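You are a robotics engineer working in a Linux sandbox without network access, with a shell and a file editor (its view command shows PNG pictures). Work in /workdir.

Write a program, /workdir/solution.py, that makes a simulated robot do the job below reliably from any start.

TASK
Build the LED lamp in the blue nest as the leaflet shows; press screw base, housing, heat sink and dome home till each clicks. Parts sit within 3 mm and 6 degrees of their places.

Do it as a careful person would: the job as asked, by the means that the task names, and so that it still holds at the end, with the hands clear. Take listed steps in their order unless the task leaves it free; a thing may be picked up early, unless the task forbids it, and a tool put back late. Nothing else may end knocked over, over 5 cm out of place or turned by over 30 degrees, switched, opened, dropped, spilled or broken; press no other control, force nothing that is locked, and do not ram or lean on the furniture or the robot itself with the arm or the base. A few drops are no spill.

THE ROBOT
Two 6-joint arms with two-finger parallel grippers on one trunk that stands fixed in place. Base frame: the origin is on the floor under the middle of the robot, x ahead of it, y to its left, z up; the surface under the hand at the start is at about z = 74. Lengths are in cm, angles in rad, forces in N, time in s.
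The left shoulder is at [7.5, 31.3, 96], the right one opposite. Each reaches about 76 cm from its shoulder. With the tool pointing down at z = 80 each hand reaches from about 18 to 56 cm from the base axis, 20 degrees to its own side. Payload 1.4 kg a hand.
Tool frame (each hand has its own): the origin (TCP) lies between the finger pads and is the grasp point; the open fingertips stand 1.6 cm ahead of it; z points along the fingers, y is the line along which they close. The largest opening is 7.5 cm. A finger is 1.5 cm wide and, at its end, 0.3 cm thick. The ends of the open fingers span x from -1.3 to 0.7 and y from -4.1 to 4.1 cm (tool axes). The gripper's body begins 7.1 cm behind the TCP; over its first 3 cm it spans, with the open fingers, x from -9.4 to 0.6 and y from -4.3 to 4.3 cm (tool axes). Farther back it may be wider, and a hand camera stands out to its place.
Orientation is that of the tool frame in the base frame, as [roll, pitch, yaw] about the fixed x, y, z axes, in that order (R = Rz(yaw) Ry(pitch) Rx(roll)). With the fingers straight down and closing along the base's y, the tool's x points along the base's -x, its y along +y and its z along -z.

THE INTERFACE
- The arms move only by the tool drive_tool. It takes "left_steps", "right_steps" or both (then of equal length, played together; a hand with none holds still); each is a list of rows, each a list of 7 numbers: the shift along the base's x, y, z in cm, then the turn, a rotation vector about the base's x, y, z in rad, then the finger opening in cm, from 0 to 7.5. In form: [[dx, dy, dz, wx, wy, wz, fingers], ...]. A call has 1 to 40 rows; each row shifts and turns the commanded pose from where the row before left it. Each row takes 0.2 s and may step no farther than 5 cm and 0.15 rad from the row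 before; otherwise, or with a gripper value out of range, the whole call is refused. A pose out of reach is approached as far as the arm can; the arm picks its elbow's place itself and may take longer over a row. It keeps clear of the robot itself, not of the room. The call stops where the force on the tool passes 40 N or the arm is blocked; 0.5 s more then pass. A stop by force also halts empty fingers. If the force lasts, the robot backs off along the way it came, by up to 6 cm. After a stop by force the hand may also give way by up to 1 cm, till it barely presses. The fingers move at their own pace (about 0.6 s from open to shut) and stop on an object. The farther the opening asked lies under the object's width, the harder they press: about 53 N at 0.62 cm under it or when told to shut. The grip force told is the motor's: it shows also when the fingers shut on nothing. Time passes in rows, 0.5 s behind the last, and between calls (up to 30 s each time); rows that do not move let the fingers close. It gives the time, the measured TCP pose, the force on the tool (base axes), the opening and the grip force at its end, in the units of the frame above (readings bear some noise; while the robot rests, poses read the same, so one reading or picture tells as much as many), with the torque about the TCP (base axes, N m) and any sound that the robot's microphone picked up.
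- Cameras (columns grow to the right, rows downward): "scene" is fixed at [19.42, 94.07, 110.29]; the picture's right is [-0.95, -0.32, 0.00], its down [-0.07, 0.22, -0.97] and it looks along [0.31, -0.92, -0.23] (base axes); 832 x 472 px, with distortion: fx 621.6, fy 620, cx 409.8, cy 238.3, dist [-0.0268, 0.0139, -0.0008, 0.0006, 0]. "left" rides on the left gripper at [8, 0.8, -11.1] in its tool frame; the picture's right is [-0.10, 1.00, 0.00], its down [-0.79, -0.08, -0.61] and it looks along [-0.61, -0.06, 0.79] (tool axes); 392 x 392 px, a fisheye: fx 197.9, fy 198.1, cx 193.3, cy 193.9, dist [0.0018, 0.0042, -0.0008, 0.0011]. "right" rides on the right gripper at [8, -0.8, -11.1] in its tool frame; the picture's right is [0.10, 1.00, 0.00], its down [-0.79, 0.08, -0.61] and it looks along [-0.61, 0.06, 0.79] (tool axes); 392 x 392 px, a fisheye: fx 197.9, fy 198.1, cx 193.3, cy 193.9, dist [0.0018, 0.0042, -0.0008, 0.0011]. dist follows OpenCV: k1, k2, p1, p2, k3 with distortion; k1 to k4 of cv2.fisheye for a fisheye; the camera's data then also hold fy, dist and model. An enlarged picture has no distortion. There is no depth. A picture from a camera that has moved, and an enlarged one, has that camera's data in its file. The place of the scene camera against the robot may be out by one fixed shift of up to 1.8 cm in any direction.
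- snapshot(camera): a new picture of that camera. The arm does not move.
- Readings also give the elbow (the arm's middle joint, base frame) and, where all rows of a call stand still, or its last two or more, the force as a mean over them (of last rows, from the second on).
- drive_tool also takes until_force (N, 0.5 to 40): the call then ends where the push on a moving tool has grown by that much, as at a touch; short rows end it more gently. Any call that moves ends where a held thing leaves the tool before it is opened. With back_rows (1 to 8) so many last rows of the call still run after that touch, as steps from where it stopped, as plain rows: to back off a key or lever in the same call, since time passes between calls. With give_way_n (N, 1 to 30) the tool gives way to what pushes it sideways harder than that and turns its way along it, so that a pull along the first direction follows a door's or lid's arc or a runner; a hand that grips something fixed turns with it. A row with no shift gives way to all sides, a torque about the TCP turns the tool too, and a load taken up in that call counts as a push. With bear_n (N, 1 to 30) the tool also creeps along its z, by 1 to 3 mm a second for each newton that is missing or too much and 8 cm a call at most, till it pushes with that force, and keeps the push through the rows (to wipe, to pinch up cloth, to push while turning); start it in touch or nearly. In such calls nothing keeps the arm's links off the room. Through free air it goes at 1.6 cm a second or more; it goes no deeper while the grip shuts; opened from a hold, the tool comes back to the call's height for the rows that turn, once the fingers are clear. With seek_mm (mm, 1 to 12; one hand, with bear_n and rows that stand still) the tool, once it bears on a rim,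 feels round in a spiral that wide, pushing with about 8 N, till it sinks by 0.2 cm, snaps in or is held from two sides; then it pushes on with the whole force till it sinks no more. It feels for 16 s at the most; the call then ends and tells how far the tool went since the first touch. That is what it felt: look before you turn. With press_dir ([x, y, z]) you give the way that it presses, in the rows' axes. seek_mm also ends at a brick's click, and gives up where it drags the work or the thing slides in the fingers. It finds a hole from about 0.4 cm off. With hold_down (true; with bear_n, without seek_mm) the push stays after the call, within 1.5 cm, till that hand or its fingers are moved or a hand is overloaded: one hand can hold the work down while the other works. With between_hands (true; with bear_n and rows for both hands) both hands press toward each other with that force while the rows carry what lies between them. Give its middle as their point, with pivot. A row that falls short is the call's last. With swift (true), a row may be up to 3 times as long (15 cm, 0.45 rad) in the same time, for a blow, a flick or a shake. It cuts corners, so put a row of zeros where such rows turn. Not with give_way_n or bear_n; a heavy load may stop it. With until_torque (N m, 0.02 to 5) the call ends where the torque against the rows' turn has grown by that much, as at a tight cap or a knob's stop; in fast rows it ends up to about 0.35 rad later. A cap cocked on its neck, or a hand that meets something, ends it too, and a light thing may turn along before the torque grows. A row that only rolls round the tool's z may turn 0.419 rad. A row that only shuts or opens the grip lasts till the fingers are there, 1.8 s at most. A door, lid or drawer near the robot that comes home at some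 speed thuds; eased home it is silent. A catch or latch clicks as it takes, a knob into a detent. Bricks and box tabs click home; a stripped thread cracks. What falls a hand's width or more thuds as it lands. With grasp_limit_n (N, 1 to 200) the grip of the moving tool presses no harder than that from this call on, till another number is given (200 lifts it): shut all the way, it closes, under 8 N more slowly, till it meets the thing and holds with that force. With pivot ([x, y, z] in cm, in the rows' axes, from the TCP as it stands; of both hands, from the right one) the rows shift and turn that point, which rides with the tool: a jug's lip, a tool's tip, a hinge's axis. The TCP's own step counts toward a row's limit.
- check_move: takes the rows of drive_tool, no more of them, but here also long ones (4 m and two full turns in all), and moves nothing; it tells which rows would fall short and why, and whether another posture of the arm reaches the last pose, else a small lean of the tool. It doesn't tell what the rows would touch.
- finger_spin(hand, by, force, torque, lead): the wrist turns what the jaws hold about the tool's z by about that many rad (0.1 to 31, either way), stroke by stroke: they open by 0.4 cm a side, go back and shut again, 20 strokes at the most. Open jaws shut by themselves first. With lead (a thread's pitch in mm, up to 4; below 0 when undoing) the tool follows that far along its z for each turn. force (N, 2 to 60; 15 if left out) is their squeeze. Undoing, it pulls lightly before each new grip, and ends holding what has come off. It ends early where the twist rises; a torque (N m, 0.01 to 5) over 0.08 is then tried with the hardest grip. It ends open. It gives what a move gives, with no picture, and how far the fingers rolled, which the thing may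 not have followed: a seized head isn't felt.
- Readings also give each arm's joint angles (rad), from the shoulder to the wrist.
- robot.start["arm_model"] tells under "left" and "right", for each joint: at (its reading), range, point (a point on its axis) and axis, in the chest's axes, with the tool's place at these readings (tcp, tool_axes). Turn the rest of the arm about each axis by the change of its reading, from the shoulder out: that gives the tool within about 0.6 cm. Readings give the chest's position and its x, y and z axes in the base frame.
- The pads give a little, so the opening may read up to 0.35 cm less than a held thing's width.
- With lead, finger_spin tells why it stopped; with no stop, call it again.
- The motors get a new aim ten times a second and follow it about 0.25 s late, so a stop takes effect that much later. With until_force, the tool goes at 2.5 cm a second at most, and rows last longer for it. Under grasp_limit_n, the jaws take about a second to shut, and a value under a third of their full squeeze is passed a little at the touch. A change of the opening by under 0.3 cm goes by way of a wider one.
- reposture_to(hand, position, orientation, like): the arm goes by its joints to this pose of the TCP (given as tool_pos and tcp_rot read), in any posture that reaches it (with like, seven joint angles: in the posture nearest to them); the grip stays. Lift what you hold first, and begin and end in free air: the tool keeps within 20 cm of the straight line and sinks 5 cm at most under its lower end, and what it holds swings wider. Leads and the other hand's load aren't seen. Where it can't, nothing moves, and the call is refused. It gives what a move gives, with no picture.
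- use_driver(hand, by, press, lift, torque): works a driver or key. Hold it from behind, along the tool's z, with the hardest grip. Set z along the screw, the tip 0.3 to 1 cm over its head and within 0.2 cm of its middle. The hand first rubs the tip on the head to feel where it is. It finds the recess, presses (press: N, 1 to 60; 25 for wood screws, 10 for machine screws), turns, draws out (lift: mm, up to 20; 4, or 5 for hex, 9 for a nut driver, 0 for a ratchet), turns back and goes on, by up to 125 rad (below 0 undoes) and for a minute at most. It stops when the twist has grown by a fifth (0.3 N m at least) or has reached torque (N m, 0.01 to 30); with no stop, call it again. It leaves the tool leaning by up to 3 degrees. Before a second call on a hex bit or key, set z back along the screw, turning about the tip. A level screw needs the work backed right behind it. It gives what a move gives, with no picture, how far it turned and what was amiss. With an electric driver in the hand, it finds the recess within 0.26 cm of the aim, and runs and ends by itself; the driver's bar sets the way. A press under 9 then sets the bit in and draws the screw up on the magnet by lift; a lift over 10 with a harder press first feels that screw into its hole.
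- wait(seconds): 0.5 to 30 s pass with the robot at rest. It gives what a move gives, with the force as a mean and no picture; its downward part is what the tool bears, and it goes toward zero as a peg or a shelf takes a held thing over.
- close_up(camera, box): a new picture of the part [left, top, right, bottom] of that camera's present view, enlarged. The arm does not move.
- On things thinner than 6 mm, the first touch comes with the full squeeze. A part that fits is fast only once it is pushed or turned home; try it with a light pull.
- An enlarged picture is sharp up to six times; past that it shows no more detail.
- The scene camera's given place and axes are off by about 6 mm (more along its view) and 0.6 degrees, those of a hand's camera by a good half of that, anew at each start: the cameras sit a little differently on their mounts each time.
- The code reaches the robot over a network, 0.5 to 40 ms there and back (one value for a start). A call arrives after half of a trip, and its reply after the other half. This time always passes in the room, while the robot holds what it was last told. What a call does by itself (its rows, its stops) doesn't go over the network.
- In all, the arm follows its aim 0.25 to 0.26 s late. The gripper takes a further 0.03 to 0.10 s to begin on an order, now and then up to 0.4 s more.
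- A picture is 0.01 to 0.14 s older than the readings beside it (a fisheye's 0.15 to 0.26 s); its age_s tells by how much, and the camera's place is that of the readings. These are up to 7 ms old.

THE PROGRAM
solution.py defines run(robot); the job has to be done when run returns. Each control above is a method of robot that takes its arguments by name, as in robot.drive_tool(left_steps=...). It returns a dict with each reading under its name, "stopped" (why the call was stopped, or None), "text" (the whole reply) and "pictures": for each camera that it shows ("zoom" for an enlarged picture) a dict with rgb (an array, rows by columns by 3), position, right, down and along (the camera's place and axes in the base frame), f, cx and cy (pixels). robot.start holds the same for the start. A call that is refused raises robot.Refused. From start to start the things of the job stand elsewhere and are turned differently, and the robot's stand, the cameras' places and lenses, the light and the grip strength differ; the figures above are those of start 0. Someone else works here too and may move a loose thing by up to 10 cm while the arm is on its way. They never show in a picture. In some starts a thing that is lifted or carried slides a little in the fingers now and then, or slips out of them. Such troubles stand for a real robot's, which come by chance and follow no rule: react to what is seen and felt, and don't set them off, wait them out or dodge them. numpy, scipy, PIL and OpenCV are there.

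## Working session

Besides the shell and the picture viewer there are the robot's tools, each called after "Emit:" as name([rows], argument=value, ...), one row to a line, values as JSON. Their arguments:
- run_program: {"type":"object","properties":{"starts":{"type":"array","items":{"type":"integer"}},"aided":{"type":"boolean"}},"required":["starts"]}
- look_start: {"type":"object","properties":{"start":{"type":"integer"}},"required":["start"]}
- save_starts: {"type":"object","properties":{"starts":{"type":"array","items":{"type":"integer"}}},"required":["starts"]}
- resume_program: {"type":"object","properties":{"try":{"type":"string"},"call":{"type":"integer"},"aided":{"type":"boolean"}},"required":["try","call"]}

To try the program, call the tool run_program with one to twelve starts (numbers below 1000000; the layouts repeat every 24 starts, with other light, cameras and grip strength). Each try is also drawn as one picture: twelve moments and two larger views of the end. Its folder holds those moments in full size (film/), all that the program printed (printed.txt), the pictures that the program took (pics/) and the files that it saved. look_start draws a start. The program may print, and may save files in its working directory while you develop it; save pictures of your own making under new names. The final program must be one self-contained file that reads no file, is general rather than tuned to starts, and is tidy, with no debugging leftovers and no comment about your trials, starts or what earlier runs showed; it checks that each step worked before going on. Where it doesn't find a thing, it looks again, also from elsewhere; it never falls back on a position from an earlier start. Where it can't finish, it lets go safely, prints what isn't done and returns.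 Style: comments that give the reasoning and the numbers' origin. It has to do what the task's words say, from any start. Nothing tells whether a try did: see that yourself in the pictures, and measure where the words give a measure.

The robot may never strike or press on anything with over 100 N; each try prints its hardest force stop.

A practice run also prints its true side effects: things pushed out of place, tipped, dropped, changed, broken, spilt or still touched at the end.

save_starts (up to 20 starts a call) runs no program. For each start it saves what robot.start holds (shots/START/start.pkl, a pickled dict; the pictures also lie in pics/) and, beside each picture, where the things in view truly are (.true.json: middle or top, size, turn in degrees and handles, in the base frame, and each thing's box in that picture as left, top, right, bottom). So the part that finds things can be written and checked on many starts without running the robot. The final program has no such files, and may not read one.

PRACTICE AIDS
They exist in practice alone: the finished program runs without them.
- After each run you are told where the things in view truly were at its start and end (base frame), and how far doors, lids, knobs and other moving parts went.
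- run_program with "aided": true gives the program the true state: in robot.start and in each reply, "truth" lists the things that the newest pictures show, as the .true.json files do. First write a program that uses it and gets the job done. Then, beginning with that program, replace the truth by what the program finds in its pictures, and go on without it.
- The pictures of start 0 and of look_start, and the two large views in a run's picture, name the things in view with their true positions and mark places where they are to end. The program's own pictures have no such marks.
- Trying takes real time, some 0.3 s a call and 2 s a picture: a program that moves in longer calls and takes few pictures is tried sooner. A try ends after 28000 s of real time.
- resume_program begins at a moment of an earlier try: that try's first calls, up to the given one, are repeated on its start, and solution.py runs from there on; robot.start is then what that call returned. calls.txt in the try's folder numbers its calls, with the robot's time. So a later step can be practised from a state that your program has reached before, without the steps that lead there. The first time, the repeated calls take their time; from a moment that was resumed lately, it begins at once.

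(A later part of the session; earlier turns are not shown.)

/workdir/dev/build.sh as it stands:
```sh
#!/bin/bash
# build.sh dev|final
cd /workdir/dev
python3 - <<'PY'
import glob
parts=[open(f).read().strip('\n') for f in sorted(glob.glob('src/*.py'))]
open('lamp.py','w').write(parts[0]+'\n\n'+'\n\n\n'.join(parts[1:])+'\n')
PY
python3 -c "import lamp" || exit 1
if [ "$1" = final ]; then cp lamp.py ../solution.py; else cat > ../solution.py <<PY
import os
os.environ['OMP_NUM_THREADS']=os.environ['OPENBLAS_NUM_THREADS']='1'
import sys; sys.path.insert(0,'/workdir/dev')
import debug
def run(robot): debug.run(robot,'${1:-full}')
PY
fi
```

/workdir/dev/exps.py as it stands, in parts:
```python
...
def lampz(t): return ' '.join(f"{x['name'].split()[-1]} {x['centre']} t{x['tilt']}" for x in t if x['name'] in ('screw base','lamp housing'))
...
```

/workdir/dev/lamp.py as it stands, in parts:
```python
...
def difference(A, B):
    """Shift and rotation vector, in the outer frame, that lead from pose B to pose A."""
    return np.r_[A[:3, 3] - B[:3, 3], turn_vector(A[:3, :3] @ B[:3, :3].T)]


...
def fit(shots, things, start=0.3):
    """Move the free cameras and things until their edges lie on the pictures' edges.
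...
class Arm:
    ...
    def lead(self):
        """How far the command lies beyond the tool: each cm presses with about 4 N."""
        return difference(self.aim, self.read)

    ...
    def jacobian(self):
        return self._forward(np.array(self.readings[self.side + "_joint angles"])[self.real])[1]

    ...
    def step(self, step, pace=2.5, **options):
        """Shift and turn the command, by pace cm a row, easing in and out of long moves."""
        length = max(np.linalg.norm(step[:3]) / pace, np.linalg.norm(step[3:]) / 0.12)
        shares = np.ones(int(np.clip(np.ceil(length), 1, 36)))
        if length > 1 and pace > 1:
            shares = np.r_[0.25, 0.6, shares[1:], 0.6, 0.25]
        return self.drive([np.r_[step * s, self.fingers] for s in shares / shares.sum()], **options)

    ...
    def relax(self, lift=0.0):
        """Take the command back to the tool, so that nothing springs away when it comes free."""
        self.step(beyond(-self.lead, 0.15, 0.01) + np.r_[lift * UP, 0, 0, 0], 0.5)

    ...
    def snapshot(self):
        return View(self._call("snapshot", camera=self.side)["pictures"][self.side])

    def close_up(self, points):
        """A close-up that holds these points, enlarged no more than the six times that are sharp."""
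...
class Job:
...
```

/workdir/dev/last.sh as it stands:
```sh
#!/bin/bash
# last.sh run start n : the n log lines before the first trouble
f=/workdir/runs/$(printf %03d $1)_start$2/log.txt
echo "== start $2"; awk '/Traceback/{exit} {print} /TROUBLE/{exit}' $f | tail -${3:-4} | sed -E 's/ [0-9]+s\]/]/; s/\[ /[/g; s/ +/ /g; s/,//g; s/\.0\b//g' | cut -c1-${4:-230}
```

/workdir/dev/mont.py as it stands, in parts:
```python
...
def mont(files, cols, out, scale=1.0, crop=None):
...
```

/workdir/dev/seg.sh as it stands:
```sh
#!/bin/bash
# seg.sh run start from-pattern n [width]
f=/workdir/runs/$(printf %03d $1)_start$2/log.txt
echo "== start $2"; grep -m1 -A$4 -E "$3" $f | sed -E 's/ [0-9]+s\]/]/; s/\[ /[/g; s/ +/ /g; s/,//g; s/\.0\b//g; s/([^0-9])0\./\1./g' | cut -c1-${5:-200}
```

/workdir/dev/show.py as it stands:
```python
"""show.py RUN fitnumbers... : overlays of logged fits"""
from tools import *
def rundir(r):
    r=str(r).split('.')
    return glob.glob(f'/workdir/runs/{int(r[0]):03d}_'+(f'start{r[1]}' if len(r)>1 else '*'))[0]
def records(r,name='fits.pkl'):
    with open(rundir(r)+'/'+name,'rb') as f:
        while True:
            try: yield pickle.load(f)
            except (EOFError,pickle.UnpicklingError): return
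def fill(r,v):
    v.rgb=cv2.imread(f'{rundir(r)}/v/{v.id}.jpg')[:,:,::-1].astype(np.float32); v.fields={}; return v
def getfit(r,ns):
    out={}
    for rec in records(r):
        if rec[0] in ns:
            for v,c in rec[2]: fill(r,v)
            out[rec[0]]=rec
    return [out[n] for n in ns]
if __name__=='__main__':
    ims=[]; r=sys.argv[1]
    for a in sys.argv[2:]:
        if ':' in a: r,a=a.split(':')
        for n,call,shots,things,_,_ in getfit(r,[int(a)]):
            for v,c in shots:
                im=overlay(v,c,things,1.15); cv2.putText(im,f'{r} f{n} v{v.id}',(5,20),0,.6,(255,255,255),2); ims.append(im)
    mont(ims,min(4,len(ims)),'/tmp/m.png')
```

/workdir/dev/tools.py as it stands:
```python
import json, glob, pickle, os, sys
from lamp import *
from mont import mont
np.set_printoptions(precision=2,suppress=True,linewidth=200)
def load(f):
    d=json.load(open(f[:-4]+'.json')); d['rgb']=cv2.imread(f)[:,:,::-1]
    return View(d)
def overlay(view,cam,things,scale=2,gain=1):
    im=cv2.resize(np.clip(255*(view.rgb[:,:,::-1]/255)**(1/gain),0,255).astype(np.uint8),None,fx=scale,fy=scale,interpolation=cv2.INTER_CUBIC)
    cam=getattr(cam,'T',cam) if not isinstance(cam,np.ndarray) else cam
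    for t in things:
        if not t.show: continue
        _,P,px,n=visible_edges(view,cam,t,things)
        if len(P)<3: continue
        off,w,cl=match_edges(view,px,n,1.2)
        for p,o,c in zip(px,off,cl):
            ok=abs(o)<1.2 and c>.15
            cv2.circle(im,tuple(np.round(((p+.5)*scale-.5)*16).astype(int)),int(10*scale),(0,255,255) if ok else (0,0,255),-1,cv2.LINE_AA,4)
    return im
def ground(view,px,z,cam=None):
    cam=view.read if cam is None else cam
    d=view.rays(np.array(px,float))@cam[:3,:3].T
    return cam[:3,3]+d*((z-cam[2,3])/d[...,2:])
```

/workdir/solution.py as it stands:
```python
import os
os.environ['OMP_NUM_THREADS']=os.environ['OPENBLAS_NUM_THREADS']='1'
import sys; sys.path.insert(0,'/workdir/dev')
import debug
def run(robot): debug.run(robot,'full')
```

Emit:
run_program(starts=[24,25,26,27,28], aided=true)

```text
start 24: the program ran to its end; ended at 203 s after 197 calls; force stops 0; side effects: none; picture: runs/020_start24/film.png
truly, at the start (base frame, cm): driver sleeve middle [56.1, 6.1, 76.2], turned -142.0 degrees; driver board middle [52.2, 27.2, 77.7], turned -110.0 degrees; diode board middle [53.9, 32.1, 76.3], turned -110.0 degrees; screw base middle [32.2, 14.1, 75.3], turned 134.0 degrees; lamp housing middle [46.1, 13.4, 76.1], turned 85.0 degrees; heat sink middle [37.6, -4.6, 75.0], turned -111.0 degrees; diffuser dome middle [44.8, -16.3, 75.9], turned -89.0 degrees; parts holder middle [52.2, 27.2, 75.0], turned -110.0 degrees
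truly, at the end (base frame, cm): driver sleeve middle [56.1, 6.1, 76.2], turned -142.0 degrees; driver board middle [52.2, 27.2, 77.7], turned -110.0 degrees; diode board middle [53.9, 32.1, 76.3], turned -110.0 degrees; screw base middle [51.0, 5.0, 77.3], turned 135.0 degrees; lamp housing middle [51.0, 5.0, 79.9], turned 80.0 degrees; heat sink middle [37.6, -4.6, 75.0], turned -111.0 degrees; diffuser dome middle [44.8, -16.3, 75.9], turned -89.0 degrees; leaflet middle [75.1, 10.3, 87.3], turned -105.0 degrees; parts holder middle [52.2, 27.2, 75.0], turned -110.0 degrees
[115] TROUBLE the driver sleeve is not where it was seen
[146] TROUBLE the driver sleeve is not where it was seen
[192] TROUBLE the driver sleeve is not where it was seen
       [ 1.85, -0.77,  3.40]]), <function is_blue at 0x7fbe579d3100>, 0.6)], keyed=True, widths=(), tips=0.0, squeeze=40.0, on=None, seat=0.0, entry=0.0, clicks=False), seat=2.0, entry=1.0, clicks=Tru
real 236s cpu 34s done 2 loose ['screw base']

start 25: the program ran to its end; ended at 501 s after 525 calls; force stops 0; side effects: none; picture: runs/020_start25/film.png
truly, at the start (base frame, cm): driver sleeve middle [33.8, -28.3, 76.2], turned -19.0 degrees; driver board middle [48.8, 15.6, 77.7], turned -103.0 degrees; diode board middle [49.9, 20.7, 76.3], turned -103.0 degrees; screw base middle [26.4, 16.2, 75.3], turned 82.0 degrees; lamp housing middle [47.0, -25.2, 76.1], turned 115.0 degrees; heat sink middle [33.7, 2.6, 75.0], turned -5.0 degrees; diffuser dome middle [26.7, -9.1, 75.9], turned -170.0 degrees; parts holder middle [48.8, 15.6, 75.0], turned -103.0 degrees
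truly, at the end (base frame, cm): driver sleeve middle [46.0, -5.0, 81.0], turned 92.0 degrees; driver board middle [46.0, -4.9, 81.7], turned -87.0 degrees; diode board middle [46.0, -5.0, 84.1], turned -88.0 degrees; screw base middle [46.0, -5.0, 77.3], turned 105.0 degrees; lamp housing middle [46.0, -5.0, 79.9], turned 140.0 degrees; heat sink middle [46.0, -5.0, 82.5], turned -2.0 degrees; diffuser dome middle [46.0, -5.0, 84.8], turned 158.0 degrees; parts holder middle [48.8, 15.6, 75.0], turned -103.0 degrees
real 570s cpu 38s done 7 loose []

start 26: the program ran to its end; ended at 260 s after 297 calls; force stops 0; side effects: led driver is still touched; picture: runs/020_start26/film.png
truly, at the start (base frame, cm): driver sleeve middle [58.6, 6.5, 76.2], turned 54.0 degrees; driver board middle [49.7, 23.1, 77.7], turned -98.0 degrees; diode board middle [50.4, 28.2, 76.3], turned -98.0 degrees; screw base middle [40.1, -7.2, 75.3], turned 163.0 degrees; lamp housing middle [46.1, -15.8, 76.1], turned 50.0 degrees; heat sink middle [31.4, -3.4, 75.0], turned 56.0 degrees; diffuser dome middle [37.8, 8.3, 75.9], turned -123.0 degrees
truly, at the end (base frame, cm): driver sleeve middle [46.0, 0.0, 81.0], turned 90.0 degrees; driver board middle [45.9, 0.0, 81.7], turned -90.0 degrees; diode board middle [50.3, 28.2, 76.3], turned -99.0 degrees; screw base middle [46.0, 0.0, 77.3], turned 166.0 degrees; lamp housing middle [46.0, 0.0, 79.9], turned 67.0 degrees; heat sink middle [31.4, -3.4, 75.0], turned 56.0 degrees; diffuser dome middle [37.8, 8.3, 75.9], turned -123.0 degrees; parts holder middle [49.6, 23.1, 75.0], turned -99.0 degrees; leaflet middle [77.6, -2.5, 87.3], turned -87.0 degrees
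[292] TROUBLE the driver board is not to be seen in the hand
lamp.Trouble: the driver board is not to be seen in the hand
real 322s cpu 21s done 3 loose ['screw base']

start 27: the program ran to its end; ended at 516 s after 530 calls; force stops 0; side effects: none; picture: runs/020_start27/film.png
truly, at the start (base frame, cm): driver sleeve middle [29.4, -26.7, 76.2], turned 151.0 degrees; driver board middle [53.2, 12.6, 77.7], turned -123.0 degrees; diode board middle [56.0, 17.0, 76.3], turned -123.0 degrees; screw base middle [42.0, 8.7, 75.3], turned 168.0 degrees; lamp housing middle [45.4, -18.2, 76.1], turned 97.0 degrees; heat sink middle [36.6, -14.7, 75.0], turned 82.0 degrees; diffuser dome middle [53.7, -23.1, 75.9], turned 177.0 degrees; parts holder middle [53.2, 12.6, 75.0], turned -123.0 degrees
truly, at the end (base frame, cm): driver sleeve middle [46.0, -5.1, 81.0], turned 101.0 degrees; driver board middle [46.0, -5.1, 81.7], turned 100.0 degrees; diode board middle [46.1, -5.0, 84.1], turned -85.0 degrees; screw base middle [46.0, -5.0, 77.3], turned 160.0 degrees; lamp housing middle [46.0, -5.0, 79.9], turned 114.0 degrees; heat sink middle [46.0, -5.0, 82.5], turned 86.0 degrees; diffuser dome middle [46.0, -5.0, 84.8], turned -158.0 degrees; parts holder middle [53.1, 12.7, 75.0], turned -123.0 degrees
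real 589s cpu 37s done 7 loose []

start 28: the program ran to its end; ended at 734 s after 670 calls; force stops 0; side effects: none; picture: runs/020_start28/film.png
truly, at the start (base frame, cm): driver sleeve middle [52.2, -5.6, 76.2], turned -127.0 degrees; driver board middle [45.6, 32.3, 77.7], turned -101.0 degrees; diode board middle [46.6, 37.4, 76.3], turned -101.0 degrees; screw base middle [64.2, 6.4, 75.3], turned -175.0 degrees; lamp housing middle [40.6, 12.1, 76.1], turned 91.0 degrees; heat sink middle [38.6, -13.6, 75.0], turned 59.0 degrees; diffuser dome middle [57.7, 6.1, 75.9], turned 18.0 degrees; parts holder middle [45.6, 32.3, 75.0], turned -101.0 degrees
truly, at the end (base frame, cm): diode board middle [51.0, 10.1, 84.2], turned -87.0 degrees; screw base middle [51.0, 10.0, 77.4], turned 169.0 degrees; lamp housing middle [51.0, 10.0, 80.0], turned 98.0 degrees; heat sink middle [51.0, 10.0, 82.6], turned 77.0 degrees; diffuser dome middle [57.7, 6.1, 75.9], turned 18.0 degrees; parts holder middle [45.5, 32.3, 75.0], turned -102.0 degrees
[17] TROUBLE the screw base is not where it was seen
[417] TROUBLE the diffuser dome is not where it was seen
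[433] TROUBLE the diffuser dome is not where it was seen
[450] TROUBLE the diffuser dome is not where it was seen
real 752s cpu 46s done 6 loose ['screw base']
```

View /workdir/runs/020_start25/film.png

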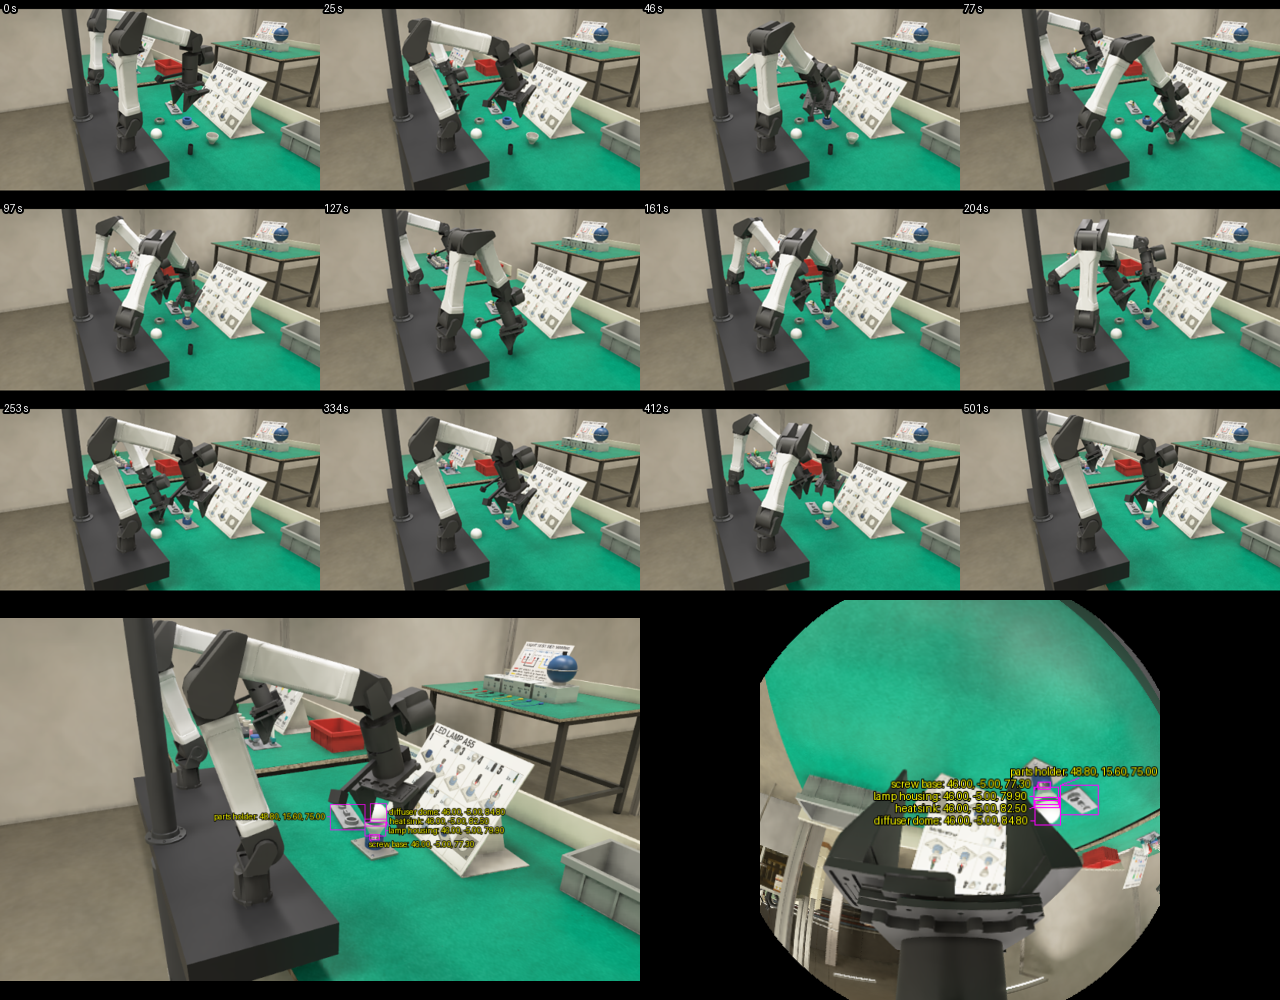

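```bash
cd /workdir/dev; ./last.sh 20 24 3; ./last.sh 20 26 8; ./seg.sh 20 28 "PLAN diffuser" 2; grep -E "PRESS|heard" ../runs/020_start2[578]/log.txt | sed -E 's/.*start([0-9]+).log.txt:\[([0-9]+) [0-9]+s\]/\1:\2/; s/REPLY drive_tool None//; s/\[.heard.\]//' | tr '\n' ' '
```

```text
== start 24
[111] INSPECT lamp housing True off[-0.02 0.03 0.02] rot[0.34 0.03 0.00] [-0.02 0.06 3.82] lean[0.01 -0.04] yaw87.1 TRUE [51 5] z77.8 tilt0 yaw80
[111] PLAN driver sleeve left yaw 4 tilt 27 endyaw -29
[115] TROUBLE the driver sleeve is not where it was seen
== start 26
[271] meas [0.12 -0.15] h3.50 rot [-1.2 0.8 -0.2] lead [0.07 -0.15 0.30] F [10 1 0] held [2.45 0.02 5.77] o0.07 L0.8 f138 0.86 0.96 0.51 0.89 TRUE [46 -0.2] z82.4 tilt1 yaw-90
[274] meas [0.07 -0.09] h3.06 rot [-0.9 -0.3 0] lead [-0.00 0.10 -0.12] F [-5 -1 -1] held [2.45 0.02 5.77] o0.07 L0.9 f139 0.86 0.70 0.72 0.90 TRUE [46.1 -0.1] z81.9 tilt1 yaw-90
[277] meas [-0.06 0.12] h2.44 rot [0 -2 0.8] lead [0.04 -0.13 -0.17] F [-4 -0 1] held [2.51 0.01 5.72] o0.07 L1.6 f140 0.73 0.35 0.46 0.93 TRUE [46.1 0.2] z81.3 tilt0 yaw-89
[280] meas [-0.16 0.11] h1.78 rot [0.5 -0.3 0] lead [0.21 -0.02 0.34] F [11 2 -0] held [2.50 -0.01 5.72] o0.07 L0.3 f141 0.88 0.46 0.76 0.91 TRUE [46 0.2] z80.6 tilt1 yaw-90
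[283] meas [0.06 0.05] h1.44 rot [-0.8 0.7 0.1] lead [0.17 -0.35 0.17] F [-2 0 0] held [2.51 0.01 5.70] o0.07 L0.7 f142 0.85 0.41 0.59 0.89 TRUE [46.1 0] z80.3 tilt2 yaw-90
[286] meas [0.09 0.03] h0.82 rot [-0.6 0 0.4] lead [0.10 -0.34 -0.13] F [-2 1 -1] held [2.54 0.03 5.70] o0.07 L0.4 f143 0.84 0.63 0.66 0.91 TRUE [46.1 -0.1] z79.7 tilt1 yaw-90
[289] meas [0.09 -0.06] h0.25 rot [-0.1 0.9 0.2] lead [-0.01 -0.26 -0.27] F [5 1 1] held [2.48 0.03 5.78] o0.07 L0.3 f144 0.78 0.63 0.71 0.89 TRUE [46 0] z79 tilt1 yaw-90
[292] TROUBLE the driver board is not to be seen in the hand
== start 28
[413] PLAN diffuser dome left yaw -27 tilt 33 endyaw -25
[417] TROUBLE the diffuser dome is not where it was seen
[421] find_nest left True [-.02 -.05 -.26] [-1.43 3.78 -.33] [50.91 8.48 74.00] lean[.00 .00] yaw-93.8 f217 .81
25:63  ['heard: snap']  25:115  ['heard: snap, pop']  25:342  ['heard: snap']  25:451  ['heard: snap']  25:460 PRESS 4.05 25:512  ['heard: snap']  25:521 PRESSED 4.05 [] 27:56  ['heard: snap']  27:118  ['heard: snap, pop']  27:339  ['heard: snap']  27:455  ['heard: snap']  27:464 PRESS 4.05 27:517  ['heard: snap']  27:526 PRESSED 4.05 [] 28:73  ['heard: snap']  28:127  ['heard: snap']  28:130  ['heard: pop']  28:353  ['heard: snap']  28:450 PRESS 4.05 28:514 PRESSED 4.05 ['screw base'] 28:514 PRESS 3.85 28:589 PRESSED 3.85 ['screw base'] 28:589 PRESS 4.25 28:666 PRESSED 4.25 ['screw base'] 
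```

```bash
cd /workdir/dev; cat > atcall.py <<'E'
"""atcall.py run.start:call ... : overlays of the last fit made at or before that call"""
from show import *
ims=[]
for a in sys.argv[1:]:
    if ':' in a: r,a=a.split(':')
    rec=[x for x in records(r) if x[1]<=int(a)][-1]
    for v,c in rec[2]:
        im=overlay(fill(r,v),c,rec[3],1.15); cv2.putText(im,f'{r} c{rec[1]} f{rec[0]} v{v.id}',(5,20),0,.6,(255,0,255),2); ims.append(im)
mont(ims,min(4,len(ims)),'/tmp/m.png')
E
python3 atcall.py 20.24:115 20.28:417 20.26:289 292 20.28:485 20.28:490; ./seg.sh 20 28 "PRESS 4.05" 18; sed -n 486,514p ../runs/020_start28/calls.txt | tr '\n' ';'
```

```text
== start 28
[450] PRESS 4.05
[455] sight_nest left True [.79 -.86 .67] [-2.47 5.57 -.37] f232 .87
[458] sight_nest left True [.62 -.63 .60] [-2.31 5.72 -.61] f233 .92
[460] sight_nest left True [.55 -.58 .62] [-2.12 5.79 -.59] f234 .95
[462] sight_nest left True [.50 -.54 .61] [-1.97 5.78 -.73] f235 .94
[464] sight_nest left True [.38 -.54 .48] [-1.95 5.89 -.79] f236 .94
[466] sight_nest left True [.34 -.73 .57] [-1.92 5.77 -1.01] f237 .94
[468] sight_nest left True [.33 -.85 .56] [-1.94 5.83 -1.06] f238 .93
[471] sight_nest right True [-.65 -2.28 -.55] [-2.40 2.50 -3.76] f239 .88
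[474] sight_nest right True [-.25 -2.40 -.59] [-2.87 2.64 -3.74] f240 .93
[476] sight_nest right True [-.10 -2.23 -.81] [-2.46 1.92 -3.77] f241 .88
[478] sight_nest right True [-.03 -2.27 -.80] [-2.30 1.71 -3.75] f242 .88
[480] sight_nest right True [-.00 -2.33 -.82] [-2.26 1.64 -3.74] f243 .88
[482] sight_nest right True [-.05 -2.28 -.82] [-2.26 1.49 -3.73] f244 .88
[484] sight_nest right True [-.08 -2.34 -.92] [-2.40 1.80 -3.79] f245 .89
[486] sight_nest right True [.01 -2.08 -.60] [-2.12 1.35 -3.59] f246 .89
[514] PRESSED 4.05 ['screw base']
[514] PRESS 3.85
[521] sight_nest left True [.95 -.76 .76] [-2.63 5.43 -.47] f247 .91
486 504.8 s close_up;487 505.7 s drive_tool;488 506.7 s drive_tool;489 507.7 s drive_tool;490 508.7 s drive_tool;491 509.7 s drive_tool;492 510.7 s drive_tool;493 511.7 s drive_tool;494 512.7 s drive_tool;495 513.7 s drive_tool;496 514.6 s drive_tool;497 515.6 s drive_tool;498 516.6 s drive_tool;499 517.6 s drive_tool;500 518.7 s drive_tool;501 519.6 s drive_tool;502 520.6 s drive_tool;503 521.6 s drive_tool;504 522.6 s drive_tool;505 523.6 s drive_tool;506 524.6 s drive_tool;507 525.6 s drive_tool;508 527.0 s drive_tool;509 529.2 s drive_tool;510 531.4 s drive_tool;511 533.4 s drive_tool;512 535.6 s drive_tool;513 537.8 s drive_tool;514 539.8 s drive_tool;
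```

View /tmp/m.png

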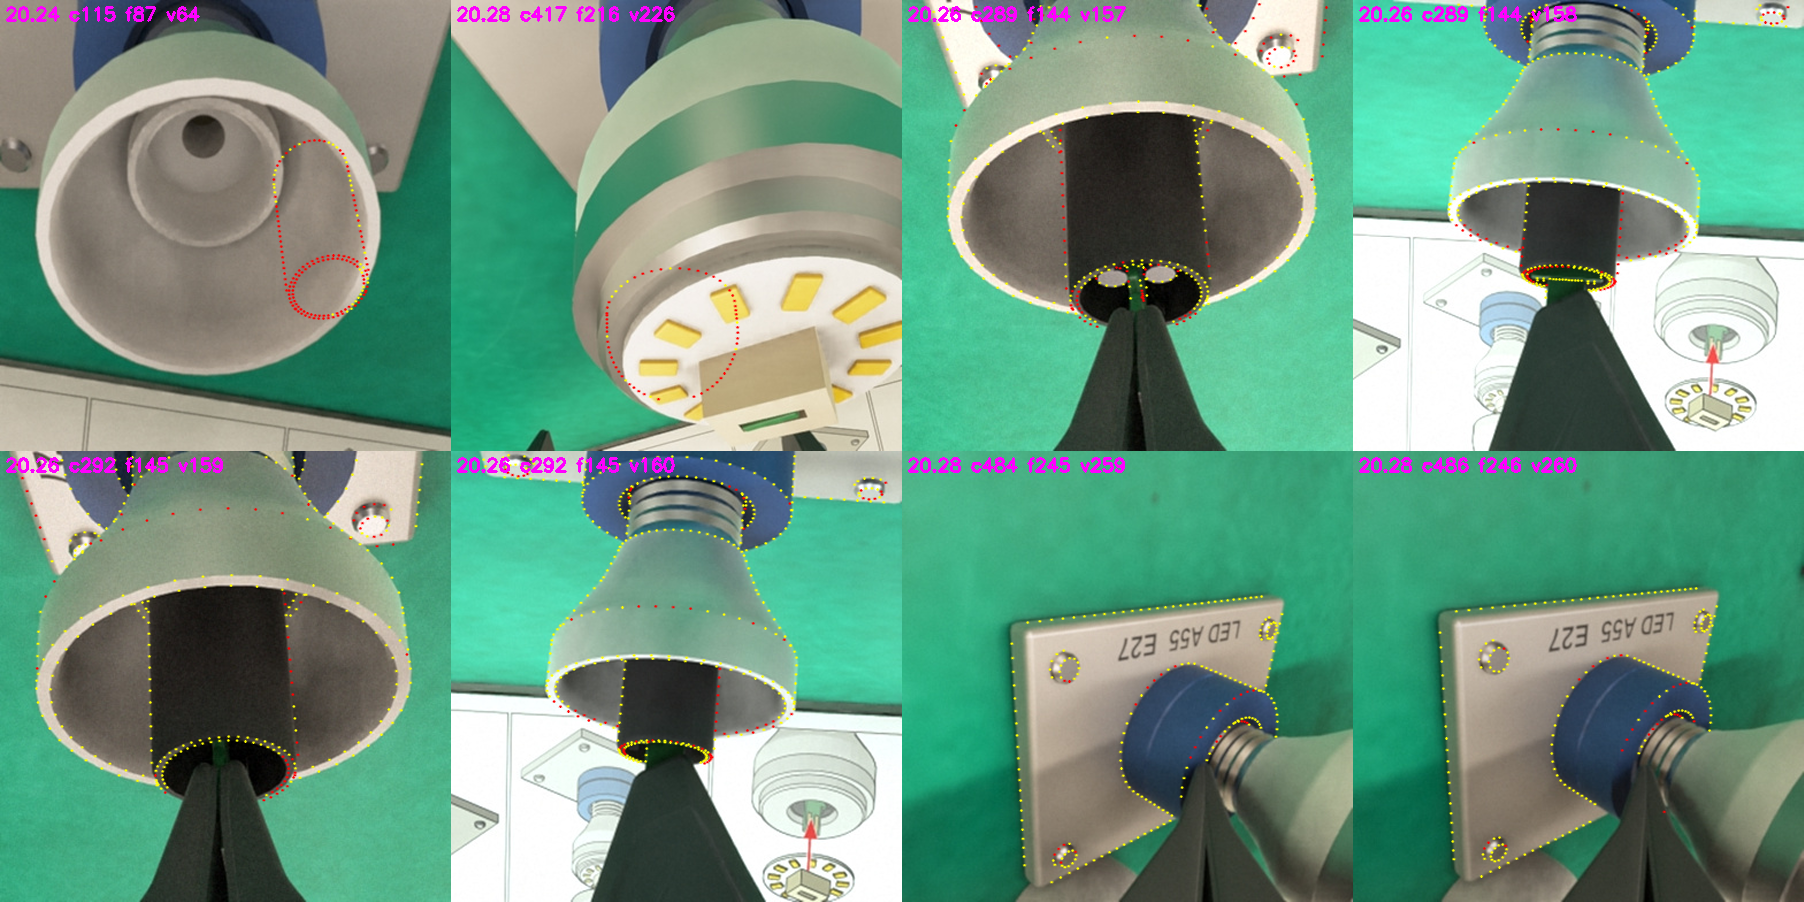

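```bash
cd /workdir/dev; cat >> exps.py <<'E'
def pinch2(robot):
    ims=[]
    for k,(dy,dz) in enumerate([(0.15, 0)] * 4 + [(0.06, 0.25)] * 6):
        if k in (0,4,9):
            for c in ('left','right'): ims.append(np.asarray(robot.close_up(camera=c,box=[160,140,225,205])['pictures']['zoom']['rgb'])[:,:,::-1])
        a=robot.drive_tool(left_steps=[[0,-dy,-dz,0,0,0,0]]); r=robot.drive_tool(right_steps=[[0,dy,-dz,0,0,0,0]])
        print(dy,dz,r['left_tool_pos'],r['right_tool_pos'],r['left_contact_force'],r['right_contact_force'],a.get('heard',''),r.get('heard',''),lampz(robot.snapshot(camera='scene')['truth'])[:28])
    from mont import mont; mont(ims,4,'/tmp/m.png')
E
./build.sh pinch2; cat > tprior.py <<'E'
from show import *
import copy
for r in ('20.25','20.26','20.27'):
    recs=[x for x in records(r) if len(x[2])==2 and x[4]==(0.15,)][::3]
    for x in recs:
        for v,c in x[2]: fill(r,v)
    for tilt in (.001,.004,.01):
        q=[];d=[]
        for x in recs:
            x=copy.deepcopy(x); cam=x[2][0][1]; cam.spread[3:]=tilt
            fit(x[2],x[3],.15); q.append([x[3][0].quality,x[3][1].quality,cam.quality,x[2][1][1].quality]); d.append(difference(cam.T,cam.guess)[3:])
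        print(r,tilt,len(q),np.mean(q,axis=0),np.percentile(q,10,axis=0),np.degrees(np.std(d,axis=0)))
E
OMP_NUM_THREADS=1 python3 tprior.py
```

```text
20.25 0.001 22 [0.87 0.58 0.89 0.85] [0.8  0.   0.81 0.79] [0.01 0.01 0.  ]
20.25 0.004 22 [0.88 0.62 0.9  0.86] [0.8  0.   0.82 0.78] [0.08 0.09 0.05]
20.25 0.01 22 [0.88 0.62 0.9  0.86] [0.8  0.   0.84 0.8 ] [0.19 0.22 0.2 ]
20.26 0.001 13 [0.89 0.84 0.89 0.88] [0.85 0.63 0.77 0.8 ] [0.01 0.01 0.01]
20.26 0.004 13 [0.9  0.86 0.9  0.88] [0.85 0.71 0.78 0.81] [0.08 0.09 0.07]
20.26 0.01 13 [0.9  0.89 0.9  0.88] [0.85 0.8  0.78 0.81] [0.14 0.21 0.23]
20.27 0.001 21 [0.87 0.55 0.9  0.78] [0.77 0.   0.84 0.58] [0.01 0.01 0.  ]
20.27 0.004 21 [0.87 0.56 0.9  0.78] [0.77 0.   0.85 0.58] [0.09 0.06 0.06]
20.27 0.01 21 [0.88 0.57 0.9  0.78] [0.78 0.   0.84 0.58] [0.2  0.14 0.19]
```

Emit:
resume_program(try="020_start28", call=486, aided=true)

```text
start 28: the program ran to its end; ended at 521 s after 36 calls; force stops 0; side effects: led cap is still touched; picture: runs/021_start28/film.png
truly, at the start (base frame, cm): driver sleeve middle [52.2, -5.6, 76.2], turned -127.0 degrees; driver board middle [45.6, 32.3, 77.7], turned -101.0 degrees; diode board middle [46.6, 37.4, 76.3], turned -101.0 degrees; screw base middle [64.2, 6.4, 75.3], turned -175.0 degrees; lamp housing middle [40.6, 12.1, 76.1], turned 91.0 degrees; heat sink middle [38.6, -13.6, 75.0], turned 59.0 degrees; diffuser dome middle [57.7, 6.1, 75.9], turned 18.0 degrees; parts holder middle [45.6, 32.3, 75.0], turned -101.0 degrees
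truly, at the end (base frame, cm): driver sleeve middle [51.0, 9.9, 81.1], turned -77.0 degrees; driver board middle [51.0, 10.0, 81.8], turned 100.0 degrees; diode board middle [51.0, 10.0, 84.2], turned -87.0 degrees; screw base middle [51.0, 10.0, 77.4], turned 169.0 degrees; lamp housing middle [51.0, 10.0, 80.0], turned 98.0 degrees; heat sink middle [51.0, 10.0, 82.6], turned 77.0 degrees; diffuser dome middle [57.7, 6.1, 75.9], turned 18.0 degrees; parts holder middle [45.5, 32.3, 75.0], turned -102.0 degrees; leaflet middle [79.6, 7.1, 87.3], turned -88.0 degrees
0.15 0 [50.7, 12.06, 78.73] [50.9, 7.85, 80.02] [1.4, -0.3, -0.4] [10.5, 4.7, -1.9]   base [51.0, 10.0, 77.4] t0 h
0.15 0 [50.69, 11.92, 78.71] [51.05, 7.99, 80.24] [1.4, -0.2, -0.7] [-7.7, -3.6, 0.7]   base [51.0, 10.0, 77.4] t0 h
0.15 0 [50.64, 11.75, 78.67] [51.13, 8.16, 80.31] [2.8, 1.2, -0.9] [-10.1, -5.5, 1.3]   base [51.0, 10.0, 77.4] t1 h
0.15 0 [50.64, 11.73, 78.66] [51.19, 8.22, 80.3] [1.7, 1.6, -0.5] [-12.9, -7.5, 1.3]   base [51.0, 10.0, 77.4] t1 h
0.06 0.25 [50.64, 11.75, 78.6] [51.2, 8.2, 79.96] [1.4, 1.0, -0.4] [4.4, 1.3, -0.5]   base [51.0, 10.0, 77.4] t0 h
0.06 0.25 [50.71, 11.68, 78.52] [51.18, 8.18, 79.91] [1.7, 0.5, -0.3] [-4.2, -4.0, 1.7]   base [51.0, 10.0, 77.4] t0 h
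0.06 0.25 [50.73, 11.72, 78.44] [51.24, 8.24, 79.71] [-2.0, 1.3, 1.0] [-4.6, -2.8, 0.8]   base [51.0, 10.0, 77.4] t1 h
0.06 0.25 [50.73, 11.7, 78.25] [51.23, 8.23, 79.65] [-2.3, 1.7, 0.8] [-2.8, -2.2, 1.5]   base [51.0, 10.0, 77.4] t0 h
0.06 0.25 [50.76, 11.69, 78.09] [51.22, 8.25, 79.47] [-3.3, 1.8, 1.6] [-1.2, -3.3, 1.2]   base [51.0, 10.0, 77.4] t1 h
0.06 0.25 [50.76, 11.69, 78.07] [51.25, 8.29, 79.44] [-3.4, 2.2, 3.4] [-5.2, -5.6, 3.2]   base [51.0, 10.0, 77.4] t1 h
real 29s cpu 0s done 0 loose 0
```

View /tmp/m.png

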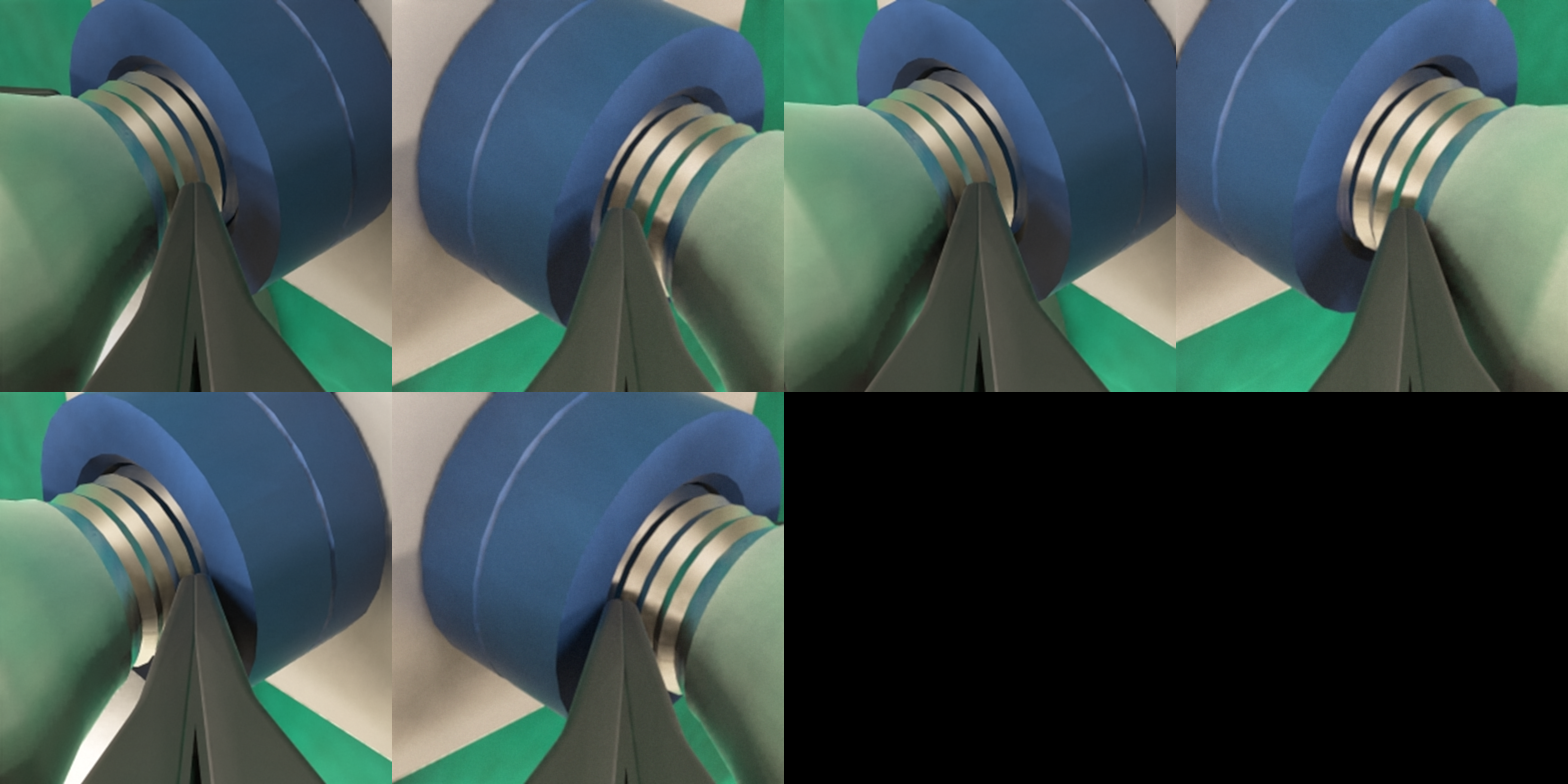

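```bash
cd /workdir/dev; sed -n '/^def joints/,/^def steer/p' exps.py; ls ../runs/0{08,09,10,11,12}_*/*.pkl
```

```text
def joints(robot):
    j=Job(robot); rec=[]
    arm=j.arms[0] if robot.start['left_tool_pos'][1]<30 else j.arms[1]
    for a in j.arms: j.park(a)
    j.calibrate_mount(arm)
    j.travel(arm,pose((36,14*arm.sign,TABLE+26),tool_axes(-.2*arm.sign,.3)))
    j.find_nest(arm,arm.snapshot())
    n=j.where[NEST][:3,3]
    for _ in range(2):
        j.travel(arm,pose(n+(0,0,9),tool_axes(arm.bearing(n),.47))); j.sight_nest(arm,3)
    def ang(): return np.delete(arm.readings[arm.side+'_joint angles'],2)
    J=arm._forward(ang())[1]
    def do(tag,dq,rows=1):
        arm.drive([np.r_[J@dq/rows,7.5]]*rows)
        ok=j.sight_nest(arm,.6)
        rec.append((tag,dq,arm.aim.copy(),arm.read,arm.tool,ang(),arm.force,ok))
    for k,s in enumerate([.002,.002,.003,.004,.004,.004]):
        for d in [1]*8+[-1]*14+[1]*10:
            do(k,np.eye(6)[k]*s*d)
    rng=np.random.default_rng(0); q=np.zeros(6)
    for i in range(120):
        q2=rng.normal(size=6)*[.006,.006,.008,.012,.012,.012] if i%3==0 else q+rng.normal(size=6)*[.003,.003,.004,.006,.006,.006]
        do(9,q2-q,1+2*(i>=60)); q=q2
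    pickle.dump((J,rec),open('joints.pkl','wb'))
class JS:
    def __init__(s,arm,slack,soft,frozen,rows=1):
        s.rows=rows
        s.arm=arm; s.w=np.array(slack)/1e3; s.soft=np.array(soft)/1e3; s.frozen=frozen
        s.lead=difference(arm.aim,arm.tool)
        s.taken=np.clip(np.linalg.solve(s.J(),difference(arm.aim,arm.read))*[2,1,1,1,1,1],-s.w,s.w)
    def J(s): return s.arm._forward(np.delete(s.arm.readings[s.arm.side+'_joint angles'],2))[1]
    def toward(s,goal):
        arm=s.arm; J=s.J(); lead=difference(arm.aim,arm.tool)
        s.taken=np.clip(s.taken+np.linalg.solve(J,lead-s.lead),-s.w,s.w); s.lead=lead
        e=difference(goal,arm.tool); dq=np.linalg.solve(J,e)
        dq[3:]*=np.abs(dq[3:])>s.frozen
        dq[:3]=np.linalg.solve(J[:3,:3],e[:3]-J[:3,3:]@dq[3:])
        dq[:3]*=np.abs(dq[:3])>.0005
        way=np.sign(dq)
        dq=dq-np.clip(.4*dq,-s.soft,s.soft)+way*np.maximum(.9*s.w-way*s.taken,0)
        p=np.sin(np.pi*(np.arange(s.rows)+.5)/s.rows)**2
        return arm.drive([np.r_[J@dq*x,7.5] for x in p/p.sum()])
def steer(robot):
../runs/008_start3/fits.pkl
../runs/009_start1/fits.pkl
../runs/009_start3/fits.pkl
../runs/009_start3/joints.pkl
../runs/010_start1/fits.pkl
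../runs/010_start1/joints.pkl
../runs/010_start2/fits.pkl
../runs/010_start2/joints.pkl
../runs/010_start3/fits.pkl
../runs/010_start3/joints.pkl
../runs/011_start1/fits.pkl
../runs/011_start1/joints.pkl
../runs/011_start2/fits.pkl
../runs/011_start2/joints.pkl
../runs/011_start3/fits.pkl
../runs/011_start3/joints.pkl
../runs/011_start4/fits.pkl
../runs/011_start4/joints.pkl
../runs/011_start5/fits.pkl
../runs/011_start5/joints.pkl
../runs/011_start6/fits.pkl
../runs/011_start6/joints.pkl
../runs/012_start3/fits.pkl
../runs/012_start3/joints.pkl
```

```bash
cd /workdir/dev; cat >> exps.py <<'E'
def stiff(robot):
    now=dict(robot.start); robot.start=pickle.load(open('/workdir/runs/020_start28/start.pkl','rb'))
    job=Job(robot); job.arms[0].readings.update(now); rec={a.side:[] for a in job.arms}
    for a in job.arms: a.aim=a.read; a.fingers=0
    rng=np.random.default_rng(1)
    def note(a):
        J=a.jacobian(); w=np.r_[a.force/100,a.readings[a.side+'_ft_torque']]
        rec[a.side].append((np.linalg.solve(J,a.lead),-J.T@w))
    for k,(dy,dz) in enumerate([(0.15, 0)] * 9 + [(0.0, 0.25)] * 6):
        for a in job.arms: a.step(np.array([0,-a.sign*dy,-dz,0,0,0])); note(a)
        print(dy,dz,*[f'{a.lead[:3]} {a.force}' for a in job.arms],job.sounds,lampz(robot.snapshot(camera='scene')['truth'])[:27])
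    for a in job.arms:
        a.relax(); a.step(np.array([0,4*a.sign,2,0,0,0]))
        for i in range(25): a.step(a.jacobian()@(rng.normal(size=6)*[.004,.004,.004,.01,.01,.01])); note(a)
        q,t=np.array(rec[a.side]).transpose(1,0,2)
        for sl in (slice(0,15),slice(15,None)): print(a.side,[f'{np.polyfit(q[sl,i],t[sl,i],1)[0]:.0f}/{np.corrcoef(q[sl,i],t[sl,i])[0,1]:.2f}' for i in range(6)])
E
./build.sh stiff
```

```text
(no output)
```

Emit:
resume_program(try="020_start28", call=486, aided=true)

```text
start 28: the program ran to its end; ended at 592 s after 99 calls; force stops 0; side effects: none; picture: runs/022_start28/film.png
truly, at the start (base frame, cm): driver sleeve middle [52.2, -5.6, 76.2], turned -127.0 degrees; driver board middle [45.6, 32.3, 77.7], turned -101.0 degrees; diode board middle [46.6, 37.4, 76.3], turned -101.0 degrees; screw base middle [64.2, 6.4, 75.3], turned -175.0 degrees; lamp housing middle [40.6, 12.1, 76.1], turned 91.0 degrees; heat sink middle [38.6, -13.6, 75.0], turned 59.0 degrees; diffuser dome middle [57.7, 6.1, 75.9], turned 18.0 degrees; parts holder middle [45.6, 32.3, 75.0], turned -101.0 degrees
truly, at the end (base frame, cm): diode board middle [51.0, 10.0, 84.1], turned -88.0 degrees; screw base middle [51.0, 10.0, 77.3], turned 168.0 degrees; lamp housing middle [51.0, 10.0, 79.9], turned 97.0 degrees; heat sink middle [51.0, 10.0, 82.5], turned 77.0 degrees; diffuser dome middle [57.7, 6.1, 75.9], turned 18.0 degrees; parts holder middle [45.5, 32.3, 75.0], turned -102.0 degrees; leaflet middle [79.6, 7.1, 87.3], turned -88.0 degrees
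0.15 0 [-0.06  0.00 -0.02] [ 1.20 -0.50 -0.60] [ 0.04  0.07 -0.04] [ 6.80  2.60 -1.30] [] base [51.0, 10.0, 77.4] t0 
0.15 0 [-0.04 -0.05 -0.02] [1.70 0.60 0.30] [-0.10  0.09 -0.30] [-10.40  -4.40   1.70] [] base [51.0, 10.0, 77.4] t0 
0.15 0 [ 0.04 -0.10 -0.01] [ 2.70 -0.20 -0.40] [-0.14  0.01 -0.40] [-14.30  -7.50   2.10] [] base [51.0, 10.1, 77.4] t1 
0.15 0 [ 0.04 -0.22 -0.01] [1.60 1.00 0.10] [-0.25  0.10 -0.49] [-5.40 -4.00  0.30] [] base [51.0, 10.1, 77.4] t2 
0.15 0 [ 0.04 -0.36  0.02] [2.00 1.20 0.40] [-0.31  0.23 -0.43] [-3.50 -2.80  0.70] [] base [51.0, 10.1, 77.4] t2 
0.15 0 [ 0.04 -0.49  0.03] [ 0.30  1.70 -0.40] [-0.33  0.35 -0.51] [-0.20 -1.30 -0.90] [] base [51.0, 10.0, 77.4] t2 
0.15 0 [ 0.02 -0.60  0.11] [1.60 2.30 0.50] [-0.39  0.46 -0.45] [-6.00 -5.20  0.40] [] base [51.1, 10.0, 77.4] t3 
0.15 0 [ 0.02 -0.74  0.12] [-0.70  3.20  0.10] [-0.40  0.60 -0.48] [-3.20 -3.20  0.80] [] base [51.1, 10.0, 77.4] t4 
0.15 0 [ 0.00 -0.88  0.13] [-1.00  2.80  0.40] [-0.45  0.70 -0.44] [-5.20 -5.00  1.80] [] base [51.1, 10.0, 77.4] t4 
0.0 0.25 [ 0.00 -0.89 -0.09] [-3.50  3.00  0.80] [-0.46  0.70 -0.65] [-9.70 -5.90  2.10] [] base [51.1, 10.0, 77.4] t4 
0.0 0.25 [-0.04 -0.89 -0.29] [-2.10  2.60  1.40] [-0.48  0.70 -0.81] [ 0.10 -3.30  1.50] ['snap'] base [51.0, 10.0, 77.3] t2 
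0.0 0.25 [-0.07 -0.81 -0.46] [-2.00  2.70  1.90] [-0.55  0.75 -0.77] [-4.90 -4.50  2.10] ['snap'] base [51.0, 10.0, 77.3] t0 
0.0 0.25 [-0.14 -0.82 -0.57] [-2.20  2.90  2.10] [-0.56  0.77 -0.82] [-8.00 -7.50  4.30] ['snap'] base [51.0, 10.0, 77.3] t0 
0.0 0.25 [-0.19 -0.80 -0.69] [-1.20  3.10  2.00] [-0.52  0.76 -0.88] [-2.80 -3.70  1.80] ['snap'] base [51.0, 10.0, 77.3] t0 
0.0 0.25 [-0.18 -0.80 -0.88] [-1.90  2.90  3.20] [-0.58  0.71 -1.04] [ 0.90 -3.20  3.40] ['snap'] base [51.0, 10.0, 77.3] t0 
left ['23/0.25', '19/0.40', '10/0.04', '36/0.68', '-14/-0.39', '0/0.02']
left ['100/0.29', '12/0.11', '-39/-0.10', '46/0.24', '-0/-0.00', '4/0.20']
right ['94/0.46', '-51/-0.26', '19/0.29', '-4/-0.08', '-9/-0.04', '-9/-0.29']
right ['-72/-0.09', '35/0.25', '-2/-0.01', '11/0.07', '2/0.01', '11/0.49']
real 114s cpu 1s done 0 loose []
```

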